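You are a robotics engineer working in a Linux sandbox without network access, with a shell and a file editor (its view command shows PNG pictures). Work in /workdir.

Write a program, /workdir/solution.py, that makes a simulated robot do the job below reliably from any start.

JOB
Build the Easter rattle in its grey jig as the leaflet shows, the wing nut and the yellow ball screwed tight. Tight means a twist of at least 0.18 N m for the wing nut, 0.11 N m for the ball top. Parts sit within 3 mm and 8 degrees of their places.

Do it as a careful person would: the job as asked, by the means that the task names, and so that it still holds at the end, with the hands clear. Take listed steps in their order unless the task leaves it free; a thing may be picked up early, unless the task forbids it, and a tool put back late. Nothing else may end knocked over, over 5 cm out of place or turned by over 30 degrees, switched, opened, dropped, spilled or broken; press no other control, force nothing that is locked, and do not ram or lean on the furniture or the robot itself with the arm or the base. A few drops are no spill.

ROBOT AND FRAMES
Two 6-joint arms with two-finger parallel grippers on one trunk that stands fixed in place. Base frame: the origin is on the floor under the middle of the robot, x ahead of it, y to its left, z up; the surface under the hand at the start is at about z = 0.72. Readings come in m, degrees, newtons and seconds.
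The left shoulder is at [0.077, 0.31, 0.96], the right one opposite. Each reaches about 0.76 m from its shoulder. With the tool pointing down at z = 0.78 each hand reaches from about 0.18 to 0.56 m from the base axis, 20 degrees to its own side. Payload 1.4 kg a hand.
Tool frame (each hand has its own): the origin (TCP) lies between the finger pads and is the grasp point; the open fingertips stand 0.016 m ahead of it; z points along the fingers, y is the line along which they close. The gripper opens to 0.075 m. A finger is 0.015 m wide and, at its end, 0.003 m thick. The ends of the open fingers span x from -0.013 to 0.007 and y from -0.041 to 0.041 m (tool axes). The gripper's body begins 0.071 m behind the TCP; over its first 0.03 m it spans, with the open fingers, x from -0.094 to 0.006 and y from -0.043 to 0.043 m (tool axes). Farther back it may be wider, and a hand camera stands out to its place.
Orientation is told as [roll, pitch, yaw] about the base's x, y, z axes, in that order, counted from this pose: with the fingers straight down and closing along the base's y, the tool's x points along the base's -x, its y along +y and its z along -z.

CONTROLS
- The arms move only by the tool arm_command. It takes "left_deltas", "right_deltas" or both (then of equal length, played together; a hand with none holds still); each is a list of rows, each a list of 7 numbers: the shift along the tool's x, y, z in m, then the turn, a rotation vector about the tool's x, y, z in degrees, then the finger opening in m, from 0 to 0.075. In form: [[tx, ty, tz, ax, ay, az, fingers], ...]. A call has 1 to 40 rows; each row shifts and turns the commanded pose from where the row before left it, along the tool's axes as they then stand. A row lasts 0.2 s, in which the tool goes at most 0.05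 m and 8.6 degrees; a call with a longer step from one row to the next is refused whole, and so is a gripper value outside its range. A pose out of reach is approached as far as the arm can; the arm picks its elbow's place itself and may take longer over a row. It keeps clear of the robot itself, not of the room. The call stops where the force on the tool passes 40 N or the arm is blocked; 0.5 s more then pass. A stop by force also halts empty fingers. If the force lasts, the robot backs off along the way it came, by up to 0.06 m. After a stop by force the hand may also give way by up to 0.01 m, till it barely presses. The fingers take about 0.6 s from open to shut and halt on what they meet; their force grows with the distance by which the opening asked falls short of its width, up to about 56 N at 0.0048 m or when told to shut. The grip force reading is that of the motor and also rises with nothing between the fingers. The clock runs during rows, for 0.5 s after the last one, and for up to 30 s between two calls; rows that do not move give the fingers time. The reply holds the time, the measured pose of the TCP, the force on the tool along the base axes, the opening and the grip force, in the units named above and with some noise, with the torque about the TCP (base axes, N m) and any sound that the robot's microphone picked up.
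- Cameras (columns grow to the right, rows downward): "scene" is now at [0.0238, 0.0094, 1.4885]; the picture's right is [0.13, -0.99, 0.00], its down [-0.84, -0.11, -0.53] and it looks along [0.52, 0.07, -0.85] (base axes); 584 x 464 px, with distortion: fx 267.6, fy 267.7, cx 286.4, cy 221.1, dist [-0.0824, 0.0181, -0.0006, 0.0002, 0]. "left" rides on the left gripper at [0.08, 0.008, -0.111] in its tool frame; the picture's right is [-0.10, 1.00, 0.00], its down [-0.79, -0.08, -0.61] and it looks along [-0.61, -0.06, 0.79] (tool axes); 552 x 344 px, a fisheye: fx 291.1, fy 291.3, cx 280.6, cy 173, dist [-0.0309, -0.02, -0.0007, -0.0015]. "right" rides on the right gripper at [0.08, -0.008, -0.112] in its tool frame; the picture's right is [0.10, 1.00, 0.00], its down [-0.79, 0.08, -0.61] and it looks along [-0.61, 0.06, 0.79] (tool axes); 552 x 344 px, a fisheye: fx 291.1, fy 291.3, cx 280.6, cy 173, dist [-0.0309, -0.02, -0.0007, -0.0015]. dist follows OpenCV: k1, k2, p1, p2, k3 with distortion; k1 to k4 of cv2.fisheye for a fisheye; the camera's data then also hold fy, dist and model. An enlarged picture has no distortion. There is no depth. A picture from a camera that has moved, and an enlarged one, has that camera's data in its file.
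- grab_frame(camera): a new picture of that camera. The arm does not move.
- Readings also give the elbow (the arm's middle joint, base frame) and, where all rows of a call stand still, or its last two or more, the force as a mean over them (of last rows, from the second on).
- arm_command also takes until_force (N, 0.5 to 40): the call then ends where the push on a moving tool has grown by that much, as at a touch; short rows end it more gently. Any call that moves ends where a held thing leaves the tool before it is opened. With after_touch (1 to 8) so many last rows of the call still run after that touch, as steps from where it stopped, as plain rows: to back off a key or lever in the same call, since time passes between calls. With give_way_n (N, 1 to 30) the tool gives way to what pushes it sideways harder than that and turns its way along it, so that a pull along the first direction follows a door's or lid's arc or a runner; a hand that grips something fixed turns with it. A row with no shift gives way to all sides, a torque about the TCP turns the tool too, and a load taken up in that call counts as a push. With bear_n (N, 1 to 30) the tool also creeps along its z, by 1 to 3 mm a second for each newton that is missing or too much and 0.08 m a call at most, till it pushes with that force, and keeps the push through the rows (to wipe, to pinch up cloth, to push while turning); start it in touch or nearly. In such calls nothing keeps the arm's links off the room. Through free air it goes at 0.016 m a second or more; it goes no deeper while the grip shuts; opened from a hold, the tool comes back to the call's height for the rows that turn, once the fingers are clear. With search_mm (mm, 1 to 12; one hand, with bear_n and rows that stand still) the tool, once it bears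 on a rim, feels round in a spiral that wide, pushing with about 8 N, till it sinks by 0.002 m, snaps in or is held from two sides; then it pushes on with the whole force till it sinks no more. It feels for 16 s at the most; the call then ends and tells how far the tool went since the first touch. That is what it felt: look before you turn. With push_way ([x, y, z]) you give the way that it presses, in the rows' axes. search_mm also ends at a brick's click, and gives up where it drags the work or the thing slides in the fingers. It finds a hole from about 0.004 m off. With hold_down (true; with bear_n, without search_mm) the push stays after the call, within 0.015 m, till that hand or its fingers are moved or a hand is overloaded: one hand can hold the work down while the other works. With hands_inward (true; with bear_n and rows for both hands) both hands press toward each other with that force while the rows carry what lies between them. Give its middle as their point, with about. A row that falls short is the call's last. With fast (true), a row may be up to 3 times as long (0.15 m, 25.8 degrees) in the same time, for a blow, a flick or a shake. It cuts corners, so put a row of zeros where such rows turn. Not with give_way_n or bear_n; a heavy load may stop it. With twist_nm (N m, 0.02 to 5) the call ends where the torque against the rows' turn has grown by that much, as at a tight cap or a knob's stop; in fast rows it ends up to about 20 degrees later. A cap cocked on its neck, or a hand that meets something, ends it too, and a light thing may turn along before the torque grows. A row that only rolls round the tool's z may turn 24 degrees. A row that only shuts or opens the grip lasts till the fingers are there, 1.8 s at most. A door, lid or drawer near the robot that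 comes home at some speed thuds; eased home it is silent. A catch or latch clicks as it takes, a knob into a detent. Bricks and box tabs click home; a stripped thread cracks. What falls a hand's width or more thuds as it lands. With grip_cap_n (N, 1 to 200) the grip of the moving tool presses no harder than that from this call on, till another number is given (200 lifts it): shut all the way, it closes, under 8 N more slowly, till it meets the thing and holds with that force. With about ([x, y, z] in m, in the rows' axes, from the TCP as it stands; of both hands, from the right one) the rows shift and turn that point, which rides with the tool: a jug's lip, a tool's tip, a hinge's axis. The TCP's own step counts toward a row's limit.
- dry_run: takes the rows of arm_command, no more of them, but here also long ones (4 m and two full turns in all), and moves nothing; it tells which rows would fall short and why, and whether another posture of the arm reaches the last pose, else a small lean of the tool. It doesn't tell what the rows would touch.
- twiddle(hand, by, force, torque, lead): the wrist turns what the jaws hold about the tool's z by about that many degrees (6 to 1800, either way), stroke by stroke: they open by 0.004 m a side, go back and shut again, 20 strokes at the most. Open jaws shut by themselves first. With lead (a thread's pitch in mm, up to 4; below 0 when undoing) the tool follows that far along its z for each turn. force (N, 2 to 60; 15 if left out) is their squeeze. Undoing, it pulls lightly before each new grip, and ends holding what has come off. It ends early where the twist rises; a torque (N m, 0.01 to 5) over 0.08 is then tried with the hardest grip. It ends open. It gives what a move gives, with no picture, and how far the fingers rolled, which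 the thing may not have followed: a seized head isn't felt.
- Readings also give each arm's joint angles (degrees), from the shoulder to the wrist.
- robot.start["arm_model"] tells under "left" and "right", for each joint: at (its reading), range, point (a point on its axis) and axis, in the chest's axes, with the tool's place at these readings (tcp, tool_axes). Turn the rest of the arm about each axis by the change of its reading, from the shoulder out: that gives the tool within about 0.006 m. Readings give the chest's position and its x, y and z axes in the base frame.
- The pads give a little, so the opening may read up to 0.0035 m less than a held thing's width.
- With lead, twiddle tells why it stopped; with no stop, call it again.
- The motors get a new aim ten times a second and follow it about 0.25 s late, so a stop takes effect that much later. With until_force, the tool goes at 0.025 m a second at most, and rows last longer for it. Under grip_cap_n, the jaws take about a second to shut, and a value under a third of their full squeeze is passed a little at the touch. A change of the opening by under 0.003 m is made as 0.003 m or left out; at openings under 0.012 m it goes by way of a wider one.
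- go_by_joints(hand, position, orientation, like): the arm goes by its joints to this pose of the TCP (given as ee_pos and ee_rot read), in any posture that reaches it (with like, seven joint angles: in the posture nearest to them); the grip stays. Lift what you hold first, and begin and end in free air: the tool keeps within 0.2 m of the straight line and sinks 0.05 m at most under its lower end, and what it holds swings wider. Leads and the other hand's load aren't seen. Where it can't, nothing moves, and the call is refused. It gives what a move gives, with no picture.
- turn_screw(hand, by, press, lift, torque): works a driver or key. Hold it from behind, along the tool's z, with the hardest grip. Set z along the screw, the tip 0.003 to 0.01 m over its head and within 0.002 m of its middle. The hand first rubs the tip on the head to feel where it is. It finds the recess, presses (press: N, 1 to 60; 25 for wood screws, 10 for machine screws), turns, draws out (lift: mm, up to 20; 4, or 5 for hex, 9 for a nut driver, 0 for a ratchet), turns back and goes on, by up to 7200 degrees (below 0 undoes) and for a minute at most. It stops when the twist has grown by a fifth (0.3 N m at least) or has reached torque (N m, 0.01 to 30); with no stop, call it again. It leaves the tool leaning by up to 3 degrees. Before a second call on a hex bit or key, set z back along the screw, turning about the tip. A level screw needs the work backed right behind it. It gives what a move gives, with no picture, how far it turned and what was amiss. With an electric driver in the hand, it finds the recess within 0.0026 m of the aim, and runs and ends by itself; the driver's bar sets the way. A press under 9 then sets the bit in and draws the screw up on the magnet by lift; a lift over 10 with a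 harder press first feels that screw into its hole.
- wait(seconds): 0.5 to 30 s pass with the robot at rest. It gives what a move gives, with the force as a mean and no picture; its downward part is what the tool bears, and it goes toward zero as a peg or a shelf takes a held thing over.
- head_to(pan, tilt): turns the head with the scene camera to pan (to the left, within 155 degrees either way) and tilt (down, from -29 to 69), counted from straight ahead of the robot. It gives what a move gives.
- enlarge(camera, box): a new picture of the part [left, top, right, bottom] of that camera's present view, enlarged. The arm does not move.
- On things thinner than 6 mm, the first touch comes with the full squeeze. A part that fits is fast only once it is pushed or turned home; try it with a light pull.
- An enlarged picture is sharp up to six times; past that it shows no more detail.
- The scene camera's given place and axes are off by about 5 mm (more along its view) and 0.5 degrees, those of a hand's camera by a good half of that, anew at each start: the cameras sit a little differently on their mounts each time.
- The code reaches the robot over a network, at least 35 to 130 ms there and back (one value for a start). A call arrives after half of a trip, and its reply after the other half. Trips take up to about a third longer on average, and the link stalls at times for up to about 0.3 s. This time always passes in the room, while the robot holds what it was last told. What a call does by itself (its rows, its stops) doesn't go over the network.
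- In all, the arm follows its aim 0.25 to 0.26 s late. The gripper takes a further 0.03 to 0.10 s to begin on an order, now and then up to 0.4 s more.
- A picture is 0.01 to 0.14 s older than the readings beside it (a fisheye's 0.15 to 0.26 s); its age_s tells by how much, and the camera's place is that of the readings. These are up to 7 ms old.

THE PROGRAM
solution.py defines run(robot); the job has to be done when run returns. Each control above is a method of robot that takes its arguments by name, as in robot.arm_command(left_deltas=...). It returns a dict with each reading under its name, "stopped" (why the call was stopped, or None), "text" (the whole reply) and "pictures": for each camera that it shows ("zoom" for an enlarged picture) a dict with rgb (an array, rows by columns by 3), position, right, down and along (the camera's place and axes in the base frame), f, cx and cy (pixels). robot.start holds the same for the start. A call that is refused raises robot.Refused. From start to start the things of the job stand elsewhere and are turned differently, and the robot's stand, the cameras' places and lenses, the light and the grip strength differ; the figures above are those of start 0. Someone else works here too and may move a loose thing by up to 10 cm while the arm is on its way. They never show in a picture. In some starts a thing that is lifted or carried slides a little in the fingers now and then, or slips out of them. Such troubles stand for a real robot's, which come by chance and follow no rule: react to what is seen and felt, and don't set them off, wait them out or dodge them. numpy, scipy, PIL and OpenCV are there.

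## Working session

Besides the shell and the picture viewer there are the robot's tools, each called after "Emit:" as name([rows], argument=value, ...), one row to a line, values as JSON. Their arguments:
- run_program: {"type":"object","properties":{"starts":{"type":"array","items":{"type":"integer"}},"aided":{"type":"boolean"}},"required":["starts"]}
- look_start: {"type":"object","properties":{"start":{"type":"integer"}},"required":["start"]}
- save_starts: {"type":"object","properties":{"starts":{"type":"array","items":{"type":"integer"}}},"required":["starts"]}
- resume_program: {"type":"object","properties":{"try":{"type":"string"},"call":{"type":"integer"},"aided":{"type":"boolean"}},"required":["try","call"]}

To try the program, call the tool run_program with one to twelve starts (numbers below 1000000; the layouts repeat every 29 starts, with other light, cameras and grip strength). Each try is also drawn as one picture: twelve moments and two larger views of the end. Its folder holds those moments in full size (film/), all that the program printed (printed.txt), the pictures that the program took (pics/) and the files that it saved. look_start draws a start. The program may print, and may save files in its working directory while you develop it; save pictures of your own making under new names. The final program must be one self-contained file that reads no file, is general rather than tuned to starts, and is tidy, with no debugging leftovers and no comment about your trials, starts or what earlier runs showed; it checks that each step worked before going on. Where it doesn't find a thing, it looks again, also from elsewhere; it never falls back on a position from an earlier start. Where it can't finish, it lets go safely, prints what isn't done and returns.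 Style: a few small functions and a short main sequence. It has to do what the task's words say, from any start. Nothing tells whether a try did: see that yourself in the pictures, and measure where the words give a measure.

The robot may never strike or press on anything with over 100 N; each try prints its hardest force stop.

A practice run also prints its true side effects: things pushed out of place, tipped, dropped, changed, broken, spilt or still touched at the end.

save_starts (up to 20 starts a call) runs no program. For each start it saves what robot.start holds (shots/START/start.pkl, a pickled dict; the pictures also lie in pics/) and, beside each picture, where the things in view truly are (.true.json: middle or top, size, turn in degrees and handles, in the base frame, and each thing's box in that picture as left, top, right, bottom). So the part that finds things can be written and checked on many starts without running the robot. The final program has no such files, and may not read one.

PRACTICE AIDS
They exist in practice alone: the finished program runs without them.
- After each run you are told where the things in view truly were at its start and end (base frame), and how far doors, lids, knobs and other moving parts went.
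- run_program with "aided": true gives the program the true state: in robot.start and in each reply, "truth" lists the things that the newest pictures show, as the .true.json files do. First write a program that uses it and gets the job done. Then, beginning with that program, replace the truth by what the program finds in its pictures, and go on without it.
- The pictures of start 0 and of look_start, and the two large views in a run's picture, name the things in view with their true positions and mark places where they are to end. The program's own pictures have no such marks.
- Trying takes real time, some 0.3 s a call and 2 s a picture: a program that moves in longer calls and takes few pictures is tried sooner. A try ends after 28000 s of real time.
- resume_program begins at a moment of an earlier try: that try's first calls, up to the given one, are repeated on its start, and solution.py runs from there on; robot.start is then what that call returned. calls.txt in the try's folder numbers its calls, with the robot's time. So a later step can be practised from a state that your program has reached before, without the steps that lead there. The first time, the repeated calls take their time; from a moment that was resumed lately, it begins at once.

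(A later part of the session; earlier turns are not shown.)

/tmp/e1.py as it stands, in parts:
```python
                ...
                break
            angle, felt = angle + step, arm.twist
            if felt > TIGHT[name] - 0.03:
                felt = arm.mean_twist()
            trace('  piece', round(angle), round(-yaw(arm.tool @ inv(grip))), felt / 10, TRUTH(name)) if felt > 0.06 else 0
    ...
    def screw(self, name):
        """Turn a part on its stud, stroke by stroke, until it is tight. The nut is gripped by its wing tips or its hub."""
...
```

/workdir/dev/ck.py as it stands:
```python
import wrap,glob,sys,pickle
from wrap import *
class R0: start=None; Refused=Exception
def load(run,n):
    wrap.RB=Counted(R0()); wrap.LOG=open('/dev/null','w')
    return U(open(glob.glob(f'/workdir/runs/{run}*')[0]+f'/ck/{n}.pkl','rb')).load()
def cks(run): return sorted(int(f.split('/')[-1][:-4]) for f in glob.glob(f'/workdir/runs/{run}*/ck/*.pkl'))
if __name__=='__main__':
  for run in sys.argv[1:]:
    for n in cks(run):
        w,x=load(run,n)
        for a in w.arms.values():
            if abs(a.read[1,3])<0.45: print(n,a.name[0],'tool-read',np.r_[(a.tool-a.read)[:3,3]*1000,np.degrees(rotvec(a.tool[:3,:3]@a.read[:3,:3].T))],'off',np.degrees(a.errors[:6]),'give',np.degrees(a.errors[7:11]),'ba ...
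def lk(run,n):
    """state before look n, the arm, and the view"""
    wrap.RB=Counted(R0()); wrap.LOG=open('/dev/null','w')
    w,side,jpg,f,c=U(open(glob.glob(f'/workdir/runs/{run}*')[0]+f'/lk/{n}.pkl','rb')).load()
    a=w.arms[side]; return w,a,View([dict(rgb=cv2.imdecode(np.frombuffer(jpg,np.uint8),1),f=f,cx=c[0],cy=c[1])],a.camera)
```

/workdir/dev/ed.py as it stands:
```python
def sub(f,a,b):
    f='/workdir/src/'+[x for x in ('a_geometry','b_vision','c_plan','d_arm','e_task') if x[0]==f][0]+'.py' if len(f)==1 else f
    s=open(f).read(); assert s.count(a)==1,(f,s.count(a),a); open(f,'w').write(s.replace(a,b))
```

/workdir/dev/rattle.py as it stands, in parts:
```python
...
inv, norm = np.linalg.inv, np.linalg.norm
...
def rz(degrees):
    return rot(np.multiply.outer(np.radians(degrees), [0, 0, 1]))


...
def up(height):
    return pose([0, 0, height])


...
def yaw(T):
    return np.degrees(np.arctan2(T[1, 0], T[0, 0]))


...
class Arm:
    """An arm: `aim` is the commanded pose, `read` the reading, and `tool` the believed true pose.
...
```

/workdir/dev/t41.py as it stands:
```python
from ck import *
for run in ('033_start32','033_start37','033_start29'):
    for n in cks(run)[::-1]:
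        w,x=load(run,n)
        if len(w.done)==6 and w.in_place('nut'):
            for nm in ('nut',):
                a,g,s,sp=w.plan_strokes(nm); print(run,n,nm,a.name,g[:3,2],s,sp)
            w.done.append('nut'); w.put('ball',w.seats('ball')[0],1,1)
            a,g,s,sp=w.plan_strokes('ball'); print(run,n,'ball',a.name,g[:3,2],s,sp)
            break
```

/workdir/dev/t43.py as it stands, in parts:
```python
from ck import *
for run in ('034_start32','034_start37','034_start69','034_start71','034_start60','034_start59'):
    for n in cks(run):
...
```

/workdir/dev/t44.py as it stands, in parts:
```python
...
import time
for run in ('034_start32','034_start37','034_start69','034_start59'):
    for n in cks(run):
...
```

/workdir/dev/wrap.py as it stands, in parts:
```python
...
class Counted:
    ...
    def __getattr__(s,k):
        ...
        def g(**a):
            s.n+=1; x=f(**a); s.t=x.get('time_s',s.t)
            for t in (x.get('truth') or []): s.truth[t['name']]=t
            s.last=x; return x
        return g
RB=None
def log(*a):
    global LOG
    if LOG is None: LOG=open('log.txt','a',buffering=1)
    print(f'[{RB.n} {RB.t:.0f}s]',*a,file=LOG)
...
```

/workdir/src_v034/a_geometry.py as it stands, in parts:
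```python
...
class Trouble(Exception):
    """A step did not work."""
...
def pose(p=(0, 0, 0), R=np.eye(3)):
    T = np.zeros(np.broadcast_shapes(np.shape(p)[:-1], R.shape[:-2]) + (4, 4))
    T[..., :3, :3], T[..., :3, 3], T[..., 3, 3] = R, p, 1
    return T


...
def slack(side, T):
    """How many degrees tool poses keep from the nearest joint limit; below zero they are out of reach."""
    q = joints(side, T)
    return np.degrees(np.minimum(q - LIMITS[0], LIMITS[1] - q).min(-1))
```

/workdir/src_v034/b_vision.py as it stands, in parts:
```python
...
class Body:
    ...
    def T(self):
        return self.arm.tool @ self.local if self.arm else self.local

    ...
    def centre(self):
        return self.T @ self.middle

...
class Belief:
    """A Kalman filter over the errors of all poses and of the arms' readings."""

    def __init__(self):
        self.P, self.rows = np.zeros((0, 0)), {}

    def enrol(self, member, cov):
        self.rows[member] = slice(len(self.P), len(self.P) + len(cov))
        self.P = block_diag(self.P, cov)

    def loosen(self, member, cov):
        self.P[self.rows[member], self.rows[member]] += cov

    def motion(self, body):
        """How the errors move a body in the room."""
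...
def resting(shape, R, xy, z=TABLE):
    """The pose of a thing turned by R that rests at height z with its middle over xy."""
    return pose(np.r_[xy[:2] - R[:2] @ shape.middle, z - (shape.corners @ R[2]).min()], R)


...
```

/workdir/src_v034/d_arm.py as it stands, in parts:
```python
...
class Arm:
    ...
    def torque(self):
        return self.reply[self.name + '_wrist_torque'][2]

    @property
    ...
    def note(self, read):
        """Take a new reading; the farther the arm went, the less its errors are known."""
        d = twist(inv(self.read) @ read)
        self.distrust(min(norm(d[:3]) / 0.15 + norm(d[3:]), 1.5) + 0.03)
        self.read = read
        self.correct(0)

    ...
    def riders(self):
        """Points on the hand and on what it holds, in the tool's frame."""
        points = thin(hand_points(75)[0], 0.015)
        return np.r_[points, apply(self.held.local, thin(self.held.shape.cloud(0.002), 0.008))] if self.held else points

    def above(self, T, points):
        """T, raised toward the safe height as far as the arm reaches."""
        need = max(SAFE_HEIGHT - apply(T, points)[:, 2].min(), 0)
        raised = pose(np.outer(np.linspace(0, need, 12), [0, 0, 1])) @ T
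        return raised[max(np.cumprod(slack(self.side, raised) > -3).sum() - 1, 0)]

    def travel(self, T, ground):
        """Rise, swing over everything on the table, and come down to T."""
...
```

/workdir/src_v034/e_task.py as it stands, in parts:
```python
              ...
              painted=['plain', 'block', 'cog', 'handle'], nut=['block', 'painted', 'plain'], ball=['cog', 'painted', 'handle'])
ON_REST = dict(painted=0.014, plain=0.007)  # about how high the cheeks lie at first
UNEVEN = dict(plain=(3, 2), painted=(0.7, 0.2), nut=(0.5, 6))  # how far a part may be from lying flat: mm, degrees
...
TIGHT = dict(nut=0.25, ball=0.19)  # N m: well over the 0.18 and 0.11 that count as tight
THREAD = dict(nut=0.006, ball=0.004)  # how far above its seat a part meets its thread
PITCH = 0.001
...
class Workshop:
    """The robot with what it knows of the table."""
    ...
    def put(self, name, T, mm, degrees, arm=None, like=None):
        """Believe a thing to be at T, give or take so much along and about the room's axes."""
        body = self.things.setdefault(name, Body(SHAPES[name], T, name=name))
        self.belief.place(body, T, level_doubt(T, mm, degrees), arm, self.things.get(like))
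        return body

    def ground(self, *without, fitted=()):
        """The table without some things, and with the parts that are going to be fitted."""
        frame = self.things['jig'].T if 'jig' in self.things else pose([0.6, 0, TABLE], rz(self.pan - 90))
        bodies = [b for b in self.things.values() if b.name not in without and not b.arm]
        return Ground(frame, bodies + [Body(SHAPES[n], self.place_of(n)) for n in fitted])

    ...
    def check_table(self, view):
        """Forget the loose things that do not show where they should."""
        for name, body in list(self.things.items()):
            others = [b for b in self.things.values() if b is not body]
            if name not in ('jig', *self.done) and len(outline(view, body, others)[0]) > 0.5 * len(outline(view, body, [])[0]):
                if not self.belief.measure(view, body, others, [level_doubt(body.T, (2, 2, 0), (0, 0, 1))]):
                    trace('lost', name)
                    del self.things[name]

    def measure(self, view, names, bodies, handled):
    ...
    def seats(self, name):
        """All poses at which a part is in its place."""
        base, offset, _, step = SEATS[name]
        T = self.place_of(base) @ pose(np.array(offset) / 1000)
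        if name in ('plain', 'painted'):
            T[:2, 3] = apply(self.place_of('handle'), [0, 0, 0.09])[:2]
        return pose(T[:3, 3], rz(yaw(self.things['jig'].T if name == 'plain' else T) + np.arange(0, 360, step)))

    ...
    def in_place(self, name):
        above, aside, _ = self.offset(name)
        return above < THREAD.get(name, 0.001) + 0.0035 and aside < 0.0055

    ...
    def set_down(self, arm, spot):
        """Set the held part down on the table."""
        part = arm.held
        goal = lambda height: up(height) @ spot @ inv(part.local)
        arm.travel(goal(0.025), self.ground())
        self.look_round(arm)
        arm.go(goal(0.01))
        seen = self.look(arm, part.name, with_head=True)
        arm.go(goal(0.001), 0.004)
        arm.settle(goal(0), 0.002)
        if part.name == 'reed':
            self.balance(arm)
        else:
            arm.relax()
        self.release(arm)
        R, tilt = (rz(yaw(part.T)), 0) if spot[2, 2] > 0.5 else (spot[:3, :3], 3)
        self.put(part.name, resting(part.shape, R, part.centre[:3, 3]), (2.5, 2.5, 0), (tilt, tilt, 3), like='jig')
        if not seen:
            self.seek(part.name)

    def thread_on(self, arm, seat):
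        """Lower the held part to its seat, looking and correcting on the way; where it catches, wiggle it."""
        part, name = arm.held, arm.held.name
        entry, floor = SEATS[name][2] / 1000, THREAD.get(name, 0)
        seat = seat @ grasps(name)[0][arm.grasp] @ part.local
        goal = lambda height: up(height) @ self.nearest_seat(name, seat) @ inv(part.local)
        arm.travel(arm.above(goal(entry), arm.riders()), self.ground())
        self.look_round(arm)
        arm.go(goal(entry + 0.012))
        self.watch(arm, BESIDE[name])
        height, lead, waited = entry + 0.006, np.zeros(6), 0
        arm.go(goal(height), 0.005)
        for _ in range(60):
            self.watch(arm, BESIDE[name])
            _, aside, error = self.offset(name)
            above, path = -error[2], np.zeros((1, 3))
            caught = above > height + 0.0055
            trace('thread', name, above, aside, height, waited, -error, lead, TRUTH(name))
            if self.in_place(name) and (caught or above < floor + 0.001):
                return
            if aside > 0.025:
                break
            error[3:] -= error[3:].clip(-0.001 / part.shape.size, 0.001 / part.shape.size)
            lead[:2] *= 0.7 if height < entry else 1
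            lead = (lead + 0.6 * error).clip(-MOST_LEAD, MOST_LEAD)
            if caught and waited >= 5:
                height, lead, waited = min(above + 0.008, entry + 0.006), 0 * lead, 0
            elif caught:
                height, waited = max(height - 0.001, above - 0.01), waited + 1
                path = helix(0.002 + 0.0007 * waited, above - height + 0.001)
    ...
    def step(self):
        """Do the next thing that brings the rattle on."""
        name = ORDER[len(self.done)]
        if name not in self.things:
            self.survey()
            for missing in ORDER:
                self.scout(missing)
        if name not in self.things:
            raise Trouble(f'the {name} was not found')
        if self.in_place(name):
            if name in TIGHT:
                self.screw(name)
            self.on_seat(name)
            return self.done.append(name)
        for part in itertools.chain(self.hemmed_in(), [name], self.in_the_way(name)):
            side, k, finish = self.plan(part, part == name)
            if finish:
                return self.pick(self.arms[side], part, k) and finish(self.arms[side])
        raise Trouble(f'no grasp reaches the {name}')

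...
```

```bash
cd /workdir/dev; export PYTHONPATH=.:$PYTHONPATH OMP_NUM_THREADS=1 OPENBLAS_NUM_THREADS=1; sed -i 's/arm\.twist/arm.torque/; s/mean_twist/mean_torque/' /tmp/e1.py; cat >> /tmp/e1.py <<'E'
sub('d',"""        return self.reply[self.name + '_wrist_torque'][2]
""",'''        """The torque against a clockwise turn about the vertical, beyond the joints' own friction."""
        return self.reply[self.name + '_wrist_torque'][2] - WRIST_FRICTION
''')
sub('d',"""the arms

def tool_reading""","""the arms

WRIST_FRICTION = 0.06  # N m


def tool_reading""")
sub('e',"THREAD = dict(","SNUG = 0.07  # N m: from here on a part is turned in small steps\nTHREAD = dict(")
sub('e',"""        R, tilt = (rz(yaw(part.T)), 0) if spot[2, 2] > 0.5 else (spot[:3, :3], 3)
        self.put(part.name, resting(part.shape, R, part.centre[:3, 3]), (2.5, 2.5, 0), (tilt, tilt, 3), like='jig')
        if not seen:
""","""        R, tilt = (rz(yaw(part.T)), 0) if spot[2, 2] > 0.5 else (spot[:3, :3], 3)
        if spot is not arm.source:
            self.put(part.name, resting(part.shape, R, part.centre[:3, 3]), (2.5, 2.5, 0), (tilt, tilt, 3), like='jig')
        if not seen:
""")
sub('e',"""        arm.travel(arm.above(goal(entry), arm.riders()), self.ground())
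""","""        peek = pose(-PEEK.get(name, 0) * self.things['jig'].T[:3, 1])
        arm.travel(arm.above(peek @ goal(entry), arm.riders()), self.ground())
""")
sub('e',"ON_REST = dict(","PEEK = dict(painted=0.055)  # from so far aside the hand's camera sees the jig past the part\nON_REST = dict(")
sub('e',"            if aside > 0.025:\n","            if aside > 0.025 or slack(arm.side, goal(height)) < -5:\n")
sub('e',"""        raise Trouble(f'no grasp reaches the {name}')""","""        del self.things[name]
        raise Trouble(f'no grasp reaches the {name}')""")
E
python /tmp/e1.py && python build.py && python t41.py; sed -n 260,353p ../src/b_vision.py; python - <<'E'
import pickle
s=pickle.load(open('/workdir/shots/1/start.pkl','rb')); print(list(s))
E
```

```text
033_start32 670 nut left [ 0.  -0.8 -0.6] 120 0
033_start32 670 ball left [ 0.3  0.3 -0.9] 0 -120
033_start37 673 nut left [ 0.  -0.6 -0.8] 125 5
033_start37 673 ball left [-0.2 -0.4 -0.9] 170 50
033_start29 1205 nut right [-0.   0.4 -0.9] 0 -120
033_start29 1205 ball left [ 0.3  0.2 -0.9] 10 -110
        for d in [np.zeros(6), *RANDOM.multivariate_normal(np.zeros(6), S, int(min(2 * spread, 30)))]:
            score, shift = slide(view, body.moved(d), others, 3.5 * spread, k)
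            slid.append((score, d + pull @ shift))
        guesses += [(d, (1.5 * k, k, 2, 1.5, 1.2, 1.2)) for _, d in sorted(slid, key=lambda s: -s[0])[:3]]
    return max((align(view, body, S, others, *guess) for guess in guesses), key=lambda fit: fit[0])


# ---------------------------------------------------------------- finding things on the table

COLOURS = dict(  # hue, saturation and value, the table being white
    jig=((170, .05, .2), (270, .45, .95)), rack=((14, .3, .12), (30, .8, .65)), rest=((14, .35, .08), (30, 1, .5)),
    handle=((25, .33, .25), (39, .8, 1.2)), plain=((28, .33, .55), (42, .68, 1.3)), cog=((12, .5, .08), (32, 1, .95)),
    block=((95, .3, .08), (155, 1, .8)), reed=((29, .19, .35), (54, .8, 1.35)), painted=((-15, .6, .4), (12, 1, 1.4)),
    nut=((32, .45, .2), (50, 1, 1.1)), ball=((36, .65, .55), (54, 1, 1.4)))
UPRIGHT = np.eye(3)
ATTITUDES = dict(  # the ways in which a thing may lie, the usual one first
    handle=rx([90, 0]), plain=rx([0, 180, 110, -110]), cog=rx([0, 90]), block=[*rx([0, 90]), *ry([90, -90])], reed=rx([90, 0]),
    painted=rx([0, 180, 90, -90]), nut=[*FACING @ rz([0, 20, -20]), *rx([0, 120, 180])], ball=rx([0, 90, 130, 180, 60]))


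def resting(shape, R, xy, z=TABLE):
    """The pose of a thing turned by R that rests at height z with its middle over xy."""
    return pose(np.r_[xy[:2] - R[:2] @ shape.middle, z - (shape.corners @ R[2]).min()], R)


def level_doubt(T, mm, degrees):
    """The covariance, in the frame T, of errors given along the room's axes."""
    turn = block_diag(T[:3, :3], T[:3, :3])
    return turn.T @ doubt(mm, degrees) @ turn


def silhouette(view, body, k):
    """A body's silhouette in the picture shrunk k times, and where its corner lies."""
    tris = (view.pixels(apply(body.T, body.shape.tris[body.shape.signs > 0, :3])) + 0.5) / k - 0.5
    tris = tris.clip(-view.size, 2 * view.size)
    corner = np.floor(tris.min((0, 1))).astype(int) - 4
    tris = np.int32(np.round((tris - corner) * 16))
    mask = np.zeros(tris.max((0, 1))[::-1] // 16 + 6, np.uint8)
    for tri in tris:
        cv2.fillConvexPoly(mask, tri, 1, cv2.LINE_8, 4)
    return mask, corner


def coloured(view, name, area, known):
    """The pixels over an area of the table that have a thing's colour and show no known thing."""
    free = cv2.fillConvexPoly(np.zeros(view.size[::-1], np.uint8), cv2.convexHull(np.int32(view.pixels(area))), 1)
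    white = np.median(view.rgb[::4, ::4][free[::4, ::4] > 0], axis=0)
    hsv = cv2.cvtColor(cv2.GaussianBlur(view.rgb, (0, 0), 0.8) / np.float32(white), cv2.COLOR_RGB2HSV)
    hsv[..., 0] = (hsv[..., 0] + 60) % 360 - 60
    like = lambda name: cv2.inRange(hsv, *np.array(COLOURS[name], float))
    for body in known:
        mask, corner = silhouette(view, body, 1)
        mask = cv2.warpAffine(mask, np.c_[np.eye(2), corner], tuple(view.size))
        free &= 1 - cv2.dilate(mask & like(body.name) if body.shape.size > 0.15 else mask, np.ones((3, 3)))
    return np.float32(free & like(name))


def stencil(view, body, k):
    """Weights for a mask that should fill a body's silhouette and end at its rim; and where their corner lies."""
    inside, corner = silhouette(view, body, k)
    rim = cv2.dilate(inside, np.ones((7, 7))) - inside
    return np.float32(inside / inside.sum() - 0.7 * rim / rim.sum()), corner


def coverage(view, body, mask):
    weights, corner = stencil(view, body, 1)
    return (weights * cv2.warpAffine(mask, np.c_[np.eye(2), -corner], weights.shape[::-1])).sum()


def candidates(view, name, turns, z, mask):
    """Poses at which a thing's silhouette covers the mask, the best first."""
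    shape = SHAPES[name]
    size = 0.85 * shape.size * view.f / (view.camera.T[2, 3] - z)
    k = 2 if size < 150 else 4
    mask, size = shrunk(mask, k), int(size / k)
    dense, padded, r = cv2.GaussianBlur(mask, (0, 0), size / 6), np.pad(mask, 2 * size), size // 3
    found, peak = [], dense.max()
    for _ in range(4):
        v, u = np.unravel_index(dense.argmax(), dense.shape)
        if dense[v, u] <= 0.15 * peak:
            break
        cv2.circle(dense, (int(u), int(v)), int(0.6 * size), 0, -1)
        for R in turns:
            body = Body(shape, resting(shape, R, view.on_level(k * np.array([u, v]), z + shape.middle[2]), z), name=name)
            if np.ptp(view.pixels(apply(body.T, shape.corners)), axis=0).max() > 1.6 * k * size:
                continue
            weights, corner = stencil(view, body, k)
            (left, top), (rows, columns) = (corner + 2 * size - r).clip(0), np.add(weights.shape, 2 * r)
            score = cv2.matchTemplate(padded[top:top + rows, left:left + columns], weights, cv2.TM_CCORR)
            shift = k * (np.array(np.unravel_index(score.argmax(), score.shape)[::-1]) - r)
            middle = body.centre[:3, 3]
            body.local[:3, 3] += view.on_level(view.pixels(middle) + shift, middle[2]) - middle
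            found.append((score.max(), body.T))
    return [T for _, T in sorted(found, key=lambda f: -f[0])]
['stopped', 'text', 'time_s', 'left_ee_pos', 'left_ee_rot', 'left_ft_force', 'left_wrist_torque', 'left_width', 'left_grip_force', 'left_joint angles', 'left_elbow', 'right_ee_pos', 'right_ee_rot', 'right_ft_force', 'right_wrist_torque', 'right_width', 'right_grip_force', 'right_joint angles', 'right_elbow', 'chest position', 'chest axes', 'head pan, tilt', 'pictures', 'arm_model']
```

```bash
cd /workdir/dev; export PYTHONPATH=.:$PYTHONPATH OMP_NUM_THREADS=1 OPENBLAS_NUM_THREADS=1; python - <<'E'
s=open('wrap.py').read()
a="            s.last=x; return x\n"
assert a in s
s=s.replace(a,"            new={q:x[q] for q in x if q not in s.start and q not in ('truth','pictures')}\n            if new: log('NEWKEY',new)\n"+a)
open('wrap.py','w').write(s)
E
python -c "import wrap"; cat > t45.py <<'E'
"""screw() against a perfect fake arm"""
from ck import *
for run in ('034_start32','034_start71'):
    for n in cks(run):
        w,x=load(run,n)
        if len(w.done)==6 and w.in_place('nut'): break
    tot=[0]
    def send(self,aims,stride=0):
        if len(aims):
            if self.opening==0: tot[0]-=yaw(aims[-1]@inv(self.read))
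            self.aim=aims[-1]; self.note(aims[-1])
        self.reply={self.name+'_width':self.opening or 0.03,self.name+'_wrist_torque':[0,0,0.05+max(tot[0]-1900,0)*0.006],self.name+'_ft_force':[0,0,0]}
    Arm.send=send; Workshop.look_round=lambda *a:None; Workshop.look=lambda *a,**k:True
    st=Workshop.stroke
    def stroke(self,arm,name,turn,bit):
        x=st(self,arm,name,turn,bit); print(f'{turn:.0f}/{bit}/{x[0]:.0f}/{x[1]:.2f}/s{slack(arm.side,arm.tool):.0f}',end=' '); return x
    Workshop.stroke=stroke
    w.screw('nut'); print(); w.done.append('nut'); w.put('ball',up(0.003)@w.seats('ball')[0],1,1); tot[0]=900; w.screw('ball'); print(); Workshop.stroke=st
E
python t45.py; cp -r ../src ../src_v035
```

```text
61/30/61/-0.01/s12 68/30/68/-0.01/s12 112/30/112/-0.01/s12 68/30/68/-0.01/s12 112/30/112/-0.01/s12 68/30/68/-0.01/s12 112/30/112/-0.01/s13 68/30/68/-0.01/s13 112/30/112/-0.01/s13 68/30/68/-0.01/s13 112/30/112/-0.01/s13 68/30/68/-0.01/s13 112/30/112/-0.01/s13 68/30/68/-0.01/s13 112/30/112/-0.01/s13 68/30/68/-0.01/s13 112/30/112/-0.01/s13 68/6/68/-0.01/s13 112/6/112/-0.01/s13 68/6/68/-0.01/s13 112/6/112/-0.01/s13 68/6/69/0.13/s10 110/2/21/0.25/s54 
95/30/95/-0.01/s19 95/30/95/-0.01/s19 95/30/95/-0.01/s19 95/30/95/-0.01/s19 95/6/95/-0.01/s19 95/6/95/-0.01/s19 95/6/95/-0.01/s19 95/6/95/-0.01/s19 95/6/95/-0.01/s19 95/6/95/-0.01/s19 95/6/83/0.20/s28 
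114/30/115/-0.01/s21 111/30/112/-0.01/s21 67/30/68/-0.01/s22 111/30/112/-0.01/s22 67/30/68/-0.01/s22 111/30/112/-0.01/s22 67/30/68/-0.01/s22 111/30/112/-0.01/s22 67/30/68/-0.01/s22 111/30/112/-0.01/s22 67/30/68/-0.01/s22 111/30/112/-0.01/s22 67/30/68/-0.01/s22 111/30/112/-0.01/s22 67/30/68/-0.01/s22 111/30/112/-0.01/s22 67/6/68/-0.01/s22 111/6/112/-0.01/s22 67/6/68/-0.01/s22 111/6/112/-0.01/s22 67/6/68/0.10/s22 111/2/26/0.25/s40 
95/30/96/-0.01/s23 95/30/96/-0.01/s23 95/30/96/-0.01/s23 95/30/96/-0.01/s23 95/6/96/-0.01/s23 95/6/96/-0.01/s23 95/6/96/-0.01/s23 95/6/96/-0.01/s23 95/6/96/-0.01/s23 95/6/96/-0.01/s23 95/6/77/0.19/s41 
```

Emit:
run_program(starts=[32,63,66,69,87,88,90,93,96,99,100,101], aided=true)

```text
start 32: the program ran to its end; ended at 1580 s after 1336 calls; force stops 0; side effects: none; picture: runs/035_start32/film.png
truly, at the start (base frame, m): rattle handle middle [0.478, -0.137, 0.789], turned -98.0 degrees; plain cheek middle [0.608, 0.489, 0.756], turned -5.0 degrees; cog wheel middle [0.452, -0.032, 0.732], turned 155.0 degrees; slotted end block middle [0.576, -0.135, 0.733], turned -135.0 degrees; wooden reed middle [0.474, -0.233, 0.753], turned -98.0 degrees; painted cheek middle [0.464, 0.487, 0.738], turned -105.0 degrees; wing nut middle [0.399, 0.284, 0.727], turned -45.0 degrees; ball top middle [0.433, 0.074, 0.734], turned 53.0 degrees; rooster body middle [0.487, -0.495, 0.746], turned -90.0 degrees; axle block middle [0.49, -0.64, 0.741], turned -90.0 degrees; cart wheel middle [0.61, -0.485, 0.769], turned -90.0 degrees; cart wheel middle [0.61, -0.42, 0.769], turned -90.0 degrees; rattle parts block middle [0.449, -0.194, 0.735], turned -98.0 degrees; linchpin middle [0.61, -0.545, 0.746], turned -90.0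 degrees; wheel parts block middle [0.61, -0.535, 0.731], turned -90.0 degrees; linchpin middle [0.61, -0.595, 0.746], turned -90.0 degrees
truly, at the end (base frame, m): rattle handle middle [0.565, 0.17, 0.791], turned -92.0 degrees; plain cheek middle [0.565, 0.091, 0.827], turned -90.0 degrees; cog wheel middle [0.565, 0.17, 0.82], turned 177.0 degrees; slotted end block middle [0.565, 0.021, 0.821], turned -90.0 degrees; wooden reed middle [0.565, 0.089, 0.82], turned 90.0 degrees; painted cheek middle [0.565, 0.092, 0.837], turned -90.0 degrees; wing nut middle [0.565, 0.005, 0.85], turned -161.0 degrees; ball top middle [0.565, 0.17, 0.857], turned 108.0 degrees; rooster body middle [0.487, -0.495, 0.746], turned -90.0 degrees; axle block middle [0.49, -0.64, 0.741], turned -90.0 degrees; cheek rest middle [0.508, 0.476, 0.727], turned -105.0 degrees; cart wheel middle [0.61, -0.485, 0.769], turned -90.0 degrees; rattle parts block middle [0.448, -0.194, 0.735], turned -98.0 degrees; cart wheel middle [0.61, -0.42, 0.769], turned -90.0 degrees; linchpin middle [0.61, -0.545, 0.746], turned -90.0 degrees
The rattle is built.
real 6303s cpu 311s

start 63: the program ran to its end; ended at 1972 s after 1721 calls; force stops 0; side effects: none; picture: runs/035_start63/film.png
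truly, at the start (base frame, m): rattle handle middle [0.531, -0.101, 0.789], turned -124.0 degrees; plain cheek middle [0.561, 0.439, 0.761], turned 105.0 degrees; cog wheel middle [0.63, 0.073, 0.732], turned 38.0 degrees; slotted end block middle [0.384, 0.269, 0.733], turned 174.0 degrees; wooden reed middle [0.486, -0.185, 0.753], turned -124.0 degrees; painted cheek middle [0.478, 0.535, 0.738], turned -116.0 degrees; wing nut middle [0.344, 0.399, 0.727], turned 28.0 degrees; ball top middle [0.371, 0.043, 0.734], turned -132.0 degrees; rattle parts block middle [0.481, -0.139, 0.735], turned -124.0 degrees; cheek rest middle [0.518, 0.516, 0.727], turned -116.0 degrees
truly, at the end (base frame, m): rattle handle middle [0.515, 0.22, 0.791], turned -92.0 degrees; plain cheek middle [0.515, 0.142, 0.827], turned -90.0 degrees; cog wheel middle [0.515, 0.22, 0.82], turned 87.0 degrees; slotted end block middle [0.514, 0.072, 0.821], turned -90.0 degrees; wooden reed middle [0.515, 0.139, 0.82], turned -90.0 degrees; painted cheek middle [0.515, 0.142, 0.837], turned -90.0 degrees; wing nut middle [0.515, 0.056, 0.85], turned 7.0 degrees; ball top middle [0.515, 0.22, 0.857], turned -105.0 degrees; rooster body middle [0.437, -0.445, 0.746], turned -90.0 degrees; axle block middle [0.44, -0.59, 0.741], turned -90.0 degrees; cart wheel middle [0.56, -0.435, 0.769], turned -90.0 degrees; linchpin middle [0.56, -0.495, 0.746], turned -90.0 degrees; linchpin middle [0.56, -0.545, 0.746], turned -90.0 degrees; cart wheel middle [0.56, -0.37, 0.769], turned -90.0 degrees; drawbar grip middle [0.56, -0.595, 0.755], turned -90.0 degrees; wheel parts block middle [0.56, -0.485, 0.731], turned -90.0 degrees
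Trouble: the left arm was stopped: stopped in row 4 (left hand): the held thing left the tool; the commanded pose is now the measured one
Trouble: the painted does not go into its place
The rattle is built.
real 7250s cpu 428s

start 66: the program ran to its end; ended at 1753 s after 1418 calls; force stops 0; side effects: none; picture: runs/035_start66/film.png
truly, at the start (base frame, m): rattle handle middle [0.494, -0.077, 0.789], turned -92.0 degrees; plain cheek middle [0.535, 0.491, 0.751], turned 1.0 degrees; cog wheel middle [0.521, 0.354, 0.732], turned -26.0 degrees; slotted end block middle [0.414, 0.267, 0.733], turned -87.0 degrees; wooden reed middle [0.501, -0.173, 0.753], turned -92.0 degrees; painted cheek middle [0.392, 0.506, 0.738], turned -93.0 degrees; wing nut middle [0.439, 0.2, 0.727], turned -159.0 degrees; ball top middle [0.666, 0.14, 0.734], turned -133.0 degrees; rattle parts block middle [0.472, -0.137, 0.735], turned -92.0 degrees; cheek rest middle [0.437, 0.504, 0.727], turned -93.0 degrees
truly, at the end (base frame, m): rattle handle middle [0.565, 0.22, 0.791], turned -92.0 degrees; plain cheek middle [0.565, 0.142, 0.827], turned -90.0 degrees; cog wheel middle [0.565, 0.22, 0.82], turned -92.0 degrees; slotted end block middle [0.565, 0.071, 0.821], turned -90.0 degrees; wooden reed middle [0.566, 0.138, 0.82], turned -90.0 degrees; painted cheek middle [0.565, 0.142, 0.837], turned -90.0 degrees; wing nut middle [0.566, 0.056, 0.85], turned -1.0 degrees; ball top middle [0.565, 0.22, 0.857], turned 129.0 degrees; rooster body middle [0.487, -0.445, 0.746], turned -90.0 degrees; cheek rest middle [0.437, 0.504, 0.727], turned -93.0 degrees; axle block middle [0.49, -0.59, 0.741], turned -90.0 degrees; cart wheel middle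 [0.61, -0.435, 0.769], turned -90.0 degrees; linchpin middle [0.61, -0.495, 0.746], turned -90.0 degrees; linchpin middle [0.61, -0.545, 0.746], turned -90.0 degrees
The rattle is built.
real 6961s cpu 347s

start 69: the program ran to its end; ended at 1733 s after 1466 calls; force stops 0; side effects: none; picture: runs/035_start69/film.png
truly, at the start (base frame, m): rattle handle middle [0.497, -0.067, 0.789], turned -81.0 degrees; plain cheek middle [0.616, 0.296, 0.751], turned -179.0 degrees; cog wheel middle [0.362, 0.169, 0.732], turned 96.0 degrees; slotted end block middle [0.44, 0.141, 0.733], turned 163.0 degrees; wooden reed middle [0.522, -0.159, 0.753], turned -81.0 degrees; painted cheek middle [0.397, 0.48, 0.738], turned -75.0 degrees; wing nut middle [0.511, 0.025, 0.727], turned 76.0 degrees; ball top middle [0.39, 0.31, 0.734], turned -95.0 degrees; rattle parts block middle [0.487, -0.13, 0.735], turned -81.0 degrees; rooster body middle [0.487, -0.445, 0.746], turned -90.0 degrees; cart wheel middle [0.61, -0.37, 0.769], turned -90.0 degrees; cheek rest middle [0.44, 0.492, 0.727], turned -75.0 degrees
truly, at the end (base frame, m): rattle handle middle [0.565, 0.22, 0.791], turned -92.0 degrees; plain cheek middle [0.565, 0.142, 0.827], turned -90.0 degrees; cog wheel middle [0.565, 0.22, 0.82], turned 177.0 degrees; slotted end block middle [0.565, 0.071, 0.821], turned -90.0 degrees; wooden reed middle [0.564, 0.139, 0.82], turned -89.0 degrees; painted cheek middle [0.565, 0.142, 0.837], turned -90.0 degrees; wing nut middle [0.565, 0.056, 0.85], turned 26.0 degrees; ball top middle [0.565, 0.22, 0.857], turned 127.0 degrees; rooster body middle [0.487, -0.445, 0.746], turned -90.0 degrees; axle block middle [0.49, -0.59, 0.741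], turned -90.0 degrees; cheek rest middle [0.44, 0.492, 0.727], turned -75.0 degrees; cart wheel middle [0.61, -0.435, 0.769], turned -90.0 degrees; linchpin middle [0.61, -0.495, 0.746], turned -90.0 degrees; cart wheel middle [0.61, -0.37, 0.769], turned -90.0 degrees; linchpin middle [0.61, -0.545, 0.746], turned -90.0 degrees; wheel parts block middle [0.61, -0.485, 0.731], turned -90.0 degrees
The rattle is built.
real 6519s cpu 363s

start 87: the program ran to its end; ended at 1707 s after 1452 calls; force stops 0; side effects: none; picture: runs/035_start87/film.png
truly, at the start (base frame, m): rattle handle middle [0.563, -0.235, 0.789], turned -117.0 degrees; plain cheek middle [0.488, 0.42, 0.751], turned -146.0 degrees; cog wheel middle [0.453, 0.203, 0.732], turned -121.0 degrees; slotted end block middle [0.401, 0.065, 0.733], turned -40.0 degrees; wooden reed middle [0.528, -0.324, 0.753], turned -117.0 degrees; painted cheek middle [0.343, 0.388, 0.738], turned -89.0 degrees; wing nut middle [0.573, 0.175, 0.727], turned -139.0 degrees; ball top middle [0.323, 0.212, 0.734], turned 169.0 degrees; cheek rest middle [0.388, 0.389, 0.727], turned -89.0 degrees; rattle parts block middle [0.518, -0.279, 0.735], turned -117.0 degrees
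truly, at the end (base frame, m): rattle handle middle [0.515, 0.12, 0.791], turned -92.0 degrees; plain cheek middle [0.515, 0.042, 0.827], turned -90.0 degrees; cog wheel middle [0.515, 0.12, 0.82], turned -93.0 degrees; slotted end block middle [0.515, -0.028, 0.821], turned -90.0 degrees; wooden reed middle [0.514, 0.039, 0.82], turned -90.0 degrees; painted cheek middle [0.515, 0.042, 0.837], turned -90.0 degrees; wing nut middle [0.515, -0.044, 0.85], turned 85.0 degrees; ball top middle [0.515, 0.12, 0.857], turned 149.0 degrees; rooster body middle [0.437, -0.545, 0.746], turned -90.0 degrees; cheek rest middle [0.391, 0.385, 0.727], turned -90.0 degrees; axle block middle [0.44, -0.69, 0.741], turned -90.0 degrees; cart wheel middle [0.56, -0.47, 0.769], turned -90.0 degrees; cart wheel middle [0.56, -0.535, 0.769], turned -90.0 degrees; linchpin middle [0.56, -0.595, 0.746], turned -90.0 degrees; wheel parts block middle [0.56, -0.585, 0.731], turned -90.0 degrees; linchpin middle [0.56, -0.645, 0.746], turned -90.0 degrees
The rattle is built.
real 6456s cpu 355s

start 88: the program ran to its end; ended at 1683 s after 1415 calls; force stops 0; side effects: none; picture: runs/035_start88/film.png
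truly, at the start (base frame, m): rattle handle middle [0.45, -0.111, 0.789], turned -94.0 degrees; plain cheek middle [0.476, 0.573, 0.752], turned -39.0 degrees; cog wheel middle [0.326, 0.294, 0.732], turned 19.0 degrees; slotted end block middle [0.574, 0.335, 0.733], turned -2.0 degrees; wooden reed middle [0.454, -0.207, 0.753], turned -94.0 degrees; painted cheek middle [0.339, 0.488, 0.738], turned -90.0 degrees; wing nut middle [0.391, 0.17, 0.727], turned 177.0 degrees; ball top middle [0.535, -0.128, 0.734], turned -17.0 degrees; rattle parts block middle [0.426, -0.17, 0.735], turned -94.0 degrees; cheek rest middle [0.384, 0.488, 0.727], turned -90.0 degrees
truly, at the end (base frame, m): rattle handle middle [0.515, 0.22, 0.791], turned -92.0 degrees; plain cheek middle [0.515, 0.142, 0.827], turned -90.0 degrees; cog wheel middle [0.515, 0.22, 0.82], turned -93.0 degrees; slotted end block middle [0.515, 0.072, 0.821], turned -90.0 degrees; wooden reed middle [0.515, 0.139, 0.82], turned -89.0 degrees; painted cheek middle [0.515, 0.142, 0.837], turned -90.0 degrees; wing nut middle [0.515, 0.056, 0.85], turned -65.0 degrees; ball top middle [0.515, 0.22, 0.857], turned -67.0 degrees; rooster body middle [0.437, -0.445, 0.746], turned -90.0 degrees; cheek rest middle [0.384, 0.488, 0.727], turned -90.0 degrees; axle block middle [0.44, -0.59, 0.741], turned -90.0 degrees; cart wheel middle [0.56, -0.435, 0.769], turned -90.0 degrees; linchpin middle [0.56, -0.495, 0.746], turned -90.0 degrees; linchpin middle [0.56, -0.545, 0.746], turned -90.0 degrees; cart wheel middle [0.56, -0.37, 0.769], turned -90.0 degrees; wheel parts block middle [0.56, -0.485, 0.731], turned -90.0 degrees
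The rattle is built.
real 6695s cpu 335s

start 90: the program ran to its end; ended at 1769 s after 1403 calls; force stops 0; side effects: none; picture: runs/035_start90/film.png
truly, at the start (base frame, m): rattle handle middle [0.478, -0.137, 0.789], turned -98.0 degrees; plain cheek middle [0.608, 0.489, 0.756], turned -5.0 degrees; cog wheel middle [0.452, -0.032, 0.732], turned 155.0 degrees; slotted end block middle [0.576, -0.135, 0.733], turned -135.0 degrees; wooden reed middle [0.474, -0.233, 0.753], turned -98.0 degrees; painted cheek middle [0.464, 0.487, 0.738], turned -105.0 degrees; wing nut middle [0.399, 0.284, 0.727], turned -45.0 degrees; ball top middle [0.433, 0.074, 0.734], turned 53.0 degrees; rooster body middle [0.487, -0.495, 0.746], turned -90.0 degrees; axle block middle [0.49, -0.64, 0.741], turned -90.0 degrees; cart wheel middle [0.61, -0.485, 0.769], turned -90.0 degrees; cart wheel middle [0.61, -0.42, 0.769], turned -90.0 degrees; rattle parts block middle [0.449, -0.194, 0.735], turned -98.0 degrees; linchpin middle [0.61, -0.545, 0.746], turned -90.0 degrees; wheel parts block middle [0.61, -0.535, 0.731], turned -90.0 degrees; linchpin middle [0.61, -0.595, 0.746], turned -90.0 degrees
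truly, at the end (base frame, m): rattle handle middle [0.565, 0.17, 0.791], turned -92.0 degrees; plain cheek middle [0.565, 0.092, 0.827], turned -90.0 degrees; cog wheel middle [0.565, 0.17, 0.82], turned 177.0 degrees; slotted end block middle [0.565, 0.022, 0.821], turned -91.0 degrees; wooden reed middle [0.566, 0.089, 0.82], turned 90.0 degrees; painted cheek middle [0.565, 0.092, 0.837], turned -90.0 degrees; wing nut middle [0.566, 0.006, 0.85], turned 20.0 degrees; ball top middle [0.565, 0.17, 0.857], turned 108.0 degrees; rooster body middle [0.487, -0.495, 0.746], turned -90.0 degrees; axle block middle [0.49, -0.64, 0.741], turned -90.0 degrees; cheek rest middle [0.507, 0.476, 0.727], turned -105.0 degrees; cart wheel middle [0.61, -0.485, 0.769], turned -90.0 degrees; rattle parts block middle [0.449, -0.193, 0.735], turned -98.0 degrees; cart wheel middle [0.61, -0.42, 0.769], turned -90.0 degrees
The rattle is built.
real 6773s cpu 333s

start 93: the program ran to its end; ended at 1685 s after 1426 calls; force stops 0; side effects: none; picture: runs/035_start93/film.png
truly, at the start (base frame, m): rattle handle middle [0.498, -0.207, 0.789], turned -92.0 degrees; plain cheek middle [0.548, 0.256, 0.751], turned -106.0 degrees; cog wheel middle [0.433, 0.202, 0.732], turned 26.0 degrees; slotted end block middle [0.376, 0.072, 0.733], turned 109.0 degrees; wooden reed middle [0.506, -0.302, 0.753], turned -92.0 degrees; painted cheek middle [0.354, 0.349, 0.738], turned -79.0 degrees; wing nut middle [0.632, -0.001, 0.727], turned -79.0 degrees; ball top middle [0.324, 0.168, 0.734], turned 170.0 degrees; rattle parts block middle [0.477, -0.266, 0.735], turned -92.0 degrees; cheek rest middle [0.398, 0.358, 0.727], turned -79.0 degrees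; cart wheel middle [0.56, -0.47, 0.769], turned -90.0 degrees; rooster body middle [0.437, -0.545, 0.746], turned -90.0 degrees; cart wheel middle [0.56, -0.535, 0.769], turned -90.0 degrees
truly, at the end (base frame, m): rattle handle middle [0.515, 0.12, 0.791], turned -92.0 degrees; plain cheek middle [0.515, 0.042, 0.827], turned -90.0 degrees; cog wheel middle [0.515, 0.12, 0.82], turned -3.0 degrees; slotted end block middle [0.515, -0.028, 0.821], turned -91.0 degrees; wooden reed middle [0.515, 0.04, 0.82], turned 89.0 degrees; painted cheek middle [0.515, 0.042, 0.837], turned -90.0 degrees; wing nut middle [0.515, -0.044, 0.85], turned -80.0 degrees; ball top middle [0.515, 0.12, 0.857], turned 167.0 degrees; rooster body middle [0.437, -0.545, 0.746], turned -90.0 degrees; cheek rest middle [0.399, 0.358, 0.727], turned -79.0 degrees; axle block middle [0.44, -0.69, 0.741], turned -90.0 degrees; cart wheel middle [0.56, -0.47, 0.769], turned -90.0 degrees; cart wheel middle [0.56, -0.535, 0.769], turned -90.0 degrees; rattle parts block middle [0.476, -0.267, 0.735], turned -91.0 degrees; linchpin middle [0.56, -0.595, 0.746], turned -90.0 degrees; wheel parts block middle [0.56, -0.585, 0.731], turned -90.0 degrees
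The rattle is built.
real 6386s cpu 352s

start 96: the program ran to its end; ended at 1851 s after 1575 calls; force stops 0; side effects: none; picture: runs/035_start96/film.png
truly, at the start (base frame, m): rattle handle middle [0.409, -0.238, 0.789], turned -96.0 degrees; plain cheek middle [0.559, 0.388, 0.761], turned 111.0 degrees; cog wheel middle [0.347, 0.203, 0.732], turned 3.0 degrees; slotted end block middle [0.391, 0.013, 0.733], turned 117.0 degrees; wooden reed middle [0.409, -0.334, 0.753], turned -96.0 degrees; painted cheek middle [0.494, 0.317, 0.738], turned -72.0 degrees; wing nut middle [0.634, 0.037, 0.727], turned -127.0 degrees; ball top middle [0.556, 0.169, 0.734], turned -33.0 degrees; rattle parts block middle [0.383, -0.296, 0.735], turned -96.0 degrees; cheek rest middle [0.537, 0.331, 0.727], turned -72.0 degrees; cart wheel middle [0.56, -0.52, 0.769], turned -90.0 degrees; rooster body middle [0.437, -0.595, 0.746], turned -90.0 degrees
truly, at the end (base frame, m): rattle handle middle [0.515, 0.07, 0.791], turned -92.0 degrees; plain cheek middle [0.515, -0.008, 0.827], turned -90.0 degrees; cog wheel middle [0.515, 0.07, 0.82], turned -3.0 degrees; slotted end block middle [0.515, -0.079, 0.821], turned -90.0 degrees; wooden reed middle [0.515, -0.012, 0.82], turned 90.0 degrees; painted cheek middle [0.515, -0.008, 0.837], turned -90.0 degrees; wing nut middle [0.515, -0.094, 0.85], turned -40.0 degrees; ball top middle [0.515, 0.07, 0.857], turned -6.0 degrees; rooster body middle [0.437, -0.595, 0.746], turned -90.0 degrees; rattle parts block middle [0.382, -0.296, 0.735], turned -96.0 degrees; axle block middle [0.44, -0.74, 0.741], turned -90.0 degrees; cart wheel middle [0.56, -0.52, 0.769], turned -90.0 degrees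; cart wheel middle [0.56, -0.585, 0.769], turned -90.0 degrees; linchpin middle [0.56, -0.645, 0.746], turned -90.0 degrees; cheek rest middle [0.537, 0.331, 0.727], turned -72.0 degrees; wheel parts block middle [0.56, -0.635, 0.731], turned -90.0 degrees
The rattle is built.
real 7097s cpu 361s

start 99: the program ran to its end; ended at 1675 s after 1396 calls; force stops 0; side effects: none; picture: runs/035_start99/film.png
truly, at the start (base frame, m): rattle handle middle [0.415, -0.135, 0.789], turned -58.0 degrees; plain cheek middle [0.592, 0.109, 0.752], turned -117.0 degrees; cog wheel middle [0.429, 0.034, 0.732], turned 23.0 degrees; slotted end block middle [0.325, 0.305, 0.733], turned 25.0 degrees; wooden reed middle [0.474, -0.21, 0.753], turned -58.0 degrees; painted cheek middle [0.48, 0.403, 0.738], turned -119.0 degrees; wing nut middle [0.374, 0.158, 0.727], turned 138.0 degrees; ball top middle [0.61, -0.133, 0.734], turned -85.0 degrees; rattle parts block middle [0.43, -0.197, 0.735], turned -58.0 degrees; cart wheel middle [0.56, -0.47, 0.769], turned -90.0 degrees; rooster body middle [0.437, -0.545, 0.746], turned -90.0 degrees; cheek rest middle [0.519, 0.382, 0.727], turned -119.0 degrees; cart wheel middle [0.56, -0.535, 0.769], turned -90.0 degrees
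truly, at the end (base frame, m): rattle handle middle [0.515, 0.12, 0.791], turned -92.0 degrees; plain cheek middle [0.515, 0.042, 0.827], turned -90.0 degrees; cog wheel middle [0.515, 0.12, 0.82], turned 87.0 degrees; slotted end block middle [0.515, -0.028, 0.821], turned -90.0 degrees; wooden reed middle [0.515, 0.039, 0.82], turned 90.0 degrees; painted cheek middle [0.515, 0.042, 0.837], turned -90.0 degrees; wing nut middle [0.515, -0.044, 0.85], turned 9.0 degrees; ball top middle [0.515, 0.12, 0.857], turned -92.0 degrees; rooster body middle [0.437, -0.545, 0.746], turned -90.0 degrees; axle block middle [0.44, -0.69, 0.741], turned -90.0 degrees; cart wheel middle [0.56, -0.47, 0.769], turned -90.0 degrees; cart wheel middle [0.56, -0.535, 0.769], turned -90.0 degrees; linchpin middle [0.56, -0.595, 0.746], turned -90.0 degrees; wheel parts block middle [0.56, -0.585, 0.731], turned -90.0 degrees; rattle parts block middle [0.43, -0.197, 0.735], turned -58.0 degrees; linchpin middle [0.56, -0.645, 0.746], turned -90.0 degrees
The rattle is built.
real 6359s cpu 336s

start 100: the program ran to its end; ended at 1904 s after 1523 calls; force stops 0; side effects: none; picture: runs/035_start100/film.png
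truly, at the start (base frame, m): rattle handle middle [0.295, -0.379, 0.789], turned -107.0 degrees; plain cheek middle [0.721, -0.124, 0.761], turned 14.0 degrees; cog wheel middle [0.493, -0.161, 0.732], turned -151.0 degrees; slotted end block middle [0.477, -0.433, 0.733], turned -122.0 degrees; wooden reed middle [0.277, -0.473, 0.753], turned -107.0 degrees; painted cheek middle [0.664, -0.012, 0.738], turned -129.0 degrees; wing nut middle [0.527, -0.35, 0.727], turned 104.0 degrees; ball top middle [0.362, -0.216, 0.734], turned 89.0 degrees; rattle parts block middle [0.259, -0.431, 0.735], turned -107.0 degrees; cart wheel middle [0.205, -0.658, 0.769], turned -135.0 degrees; rooster body middle [0.065, -0.623, 0.746], turned -135.0 degrees; cart wheel middle [0.159, -0.704, 0.769], turned -135.0 degrees; candelabrum leaflet middle [0.595, -0.581, 0.853], turned 45.0 degrees; linchpin middle [0.117, -0.746, 0.746], turned -135.0 degrees; wheel parts block middle [0.124, -0.739, 0.731], turned -135.0 degrees
truly, at the end (base frame, m): rattle handle middle [0.59, -0.209, 0.791], turned 43.0 degrees; plain cheek middle [0.535, -0.264, 0.827], turned -135.0 degrees; cog wheel middle [0.59, -0.209, 0.82], turned -138.0 degrees; slotted end block middle [0.486, -0.313, 0.821], turned -136.0 degrees; painted cheek middle [0.535, -0.264, 0.837], turned -135.0 degrees; wing nut middle [0.475, -0.325, 0.85], turned -21.0 degrees; ball top middle [0.59, -0.209, 0.857], turned -25.0 degrees; cart wheel middle [0.205, -0.658, 0.769], turned -135.0 degrees; rooster body middle [0.065, -0.623, 0.746], turned -135.0 degrees; cart wheel middle [0.159, -0.704, 0.769], turned -135.0 degrees; rattle parts block middle [0.258, -0.431, 0.735], turned -107.0 degrees; wheel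 parts block middle [0.124, -0.739, 0.731], turned -135.0 degrees; linchpin middle [0.081, -0.781, 0.746], turned -135.0 degrees; axle block middle [-0.035, -0.728, 0.741], turned -135.0 degrees; drawbar grip middle [0.046, -0.817, 0.755], turned -135.0 degrees; rooster cart leaflet middle [0.247, -0.925, 0.853], turned -135.0 degrees
The rattle is built.
real 6938s cpu 412s

start 101: the program ran to its end; ended at 1726 s after 1444 calls; force stops 0; side effects: none; picture: runs/035_start101/film.png
truly, at the start (base frame, m): rattle handle middle [0.452, -0.165, 0.789], turned -76.0 degrees; plain cheek middle [0.592, 0.289, 0.76], turned -107.0 degrees; cog wheel middle [0.417, 0.309, 0.732], turned -11.0 degrees; slotted end block middle [0.388, 0.054, 0.733], turned -139.0 degrees; wooden reed middle [0.486, -0.255, 0.753], turned -76.0 degrees; painted cheek middle [0.502, 0.382, 0.738], turned -96.0 degrees; wing nut middle [0.426, 0.181, 0.727], turned 21.0 degrees; ball top middle [0.575, -0.154, 0.734], turned 29.0 degrees; rattle parts block middle [0.448, -0.228, 0.735], turned -76.0 degrees; cheek rest middle [0.546, 0.378, 0.727], turned -96.0 degrees
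truly, at the end (base frame, m): rattle handle middle [0.515, 0.17, 0.791], turned -92.0 degrees; plain cheek middle [0.515, 0.092, 0.827], turned -90.0 degrees; cog wheel middle [0.515, 0.17, 0.82], turned -93.0 degrees; slotted end block middle [0.515, 0.021, 0.821], turned -90.0 degrees; wooden reed middle [0.515, 0.09, 0.82], turned 90.0 degrees; painted cheek middle [0.515, 0.092, 0.837], turned -90.0 degrees; wing nut middle [0.516, 0.006, 0.85], turned -20.0 degrees; ball top middle [0.515, 0.17, 0.857], turned -17.0 degrees; rooster body middle [0.437, -0.495, 0.746], turned -90.0 degrees; axle block middle [0.44, -0.64, 0.741], turned -90.0 degrees; cart wheel middle [0.56, -0.485, 0.769], turned -90.0 degrees; cart wheel middle [0.56, -0.42, 0.769], turned -90.0 degrees; linchpin middle [0.56, -0.545, 0.746], turned -90.0 degrees; linchpin middle [0.56, -0.595, 0.746], turned -90.0 degrees; wheel parts block middle [0.56, -0.535, 0.731], turned -90.0 degrees; rattle parts block middle [0.448, -0.228, 0.735], turned -75.0 degrees
Trouble: the right arm was stopped: stopped in row 18 (right hand): the held thing left the tool; the commanded pose is now the measured one
The rattle is built.
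real 6434s cpu 341s
```

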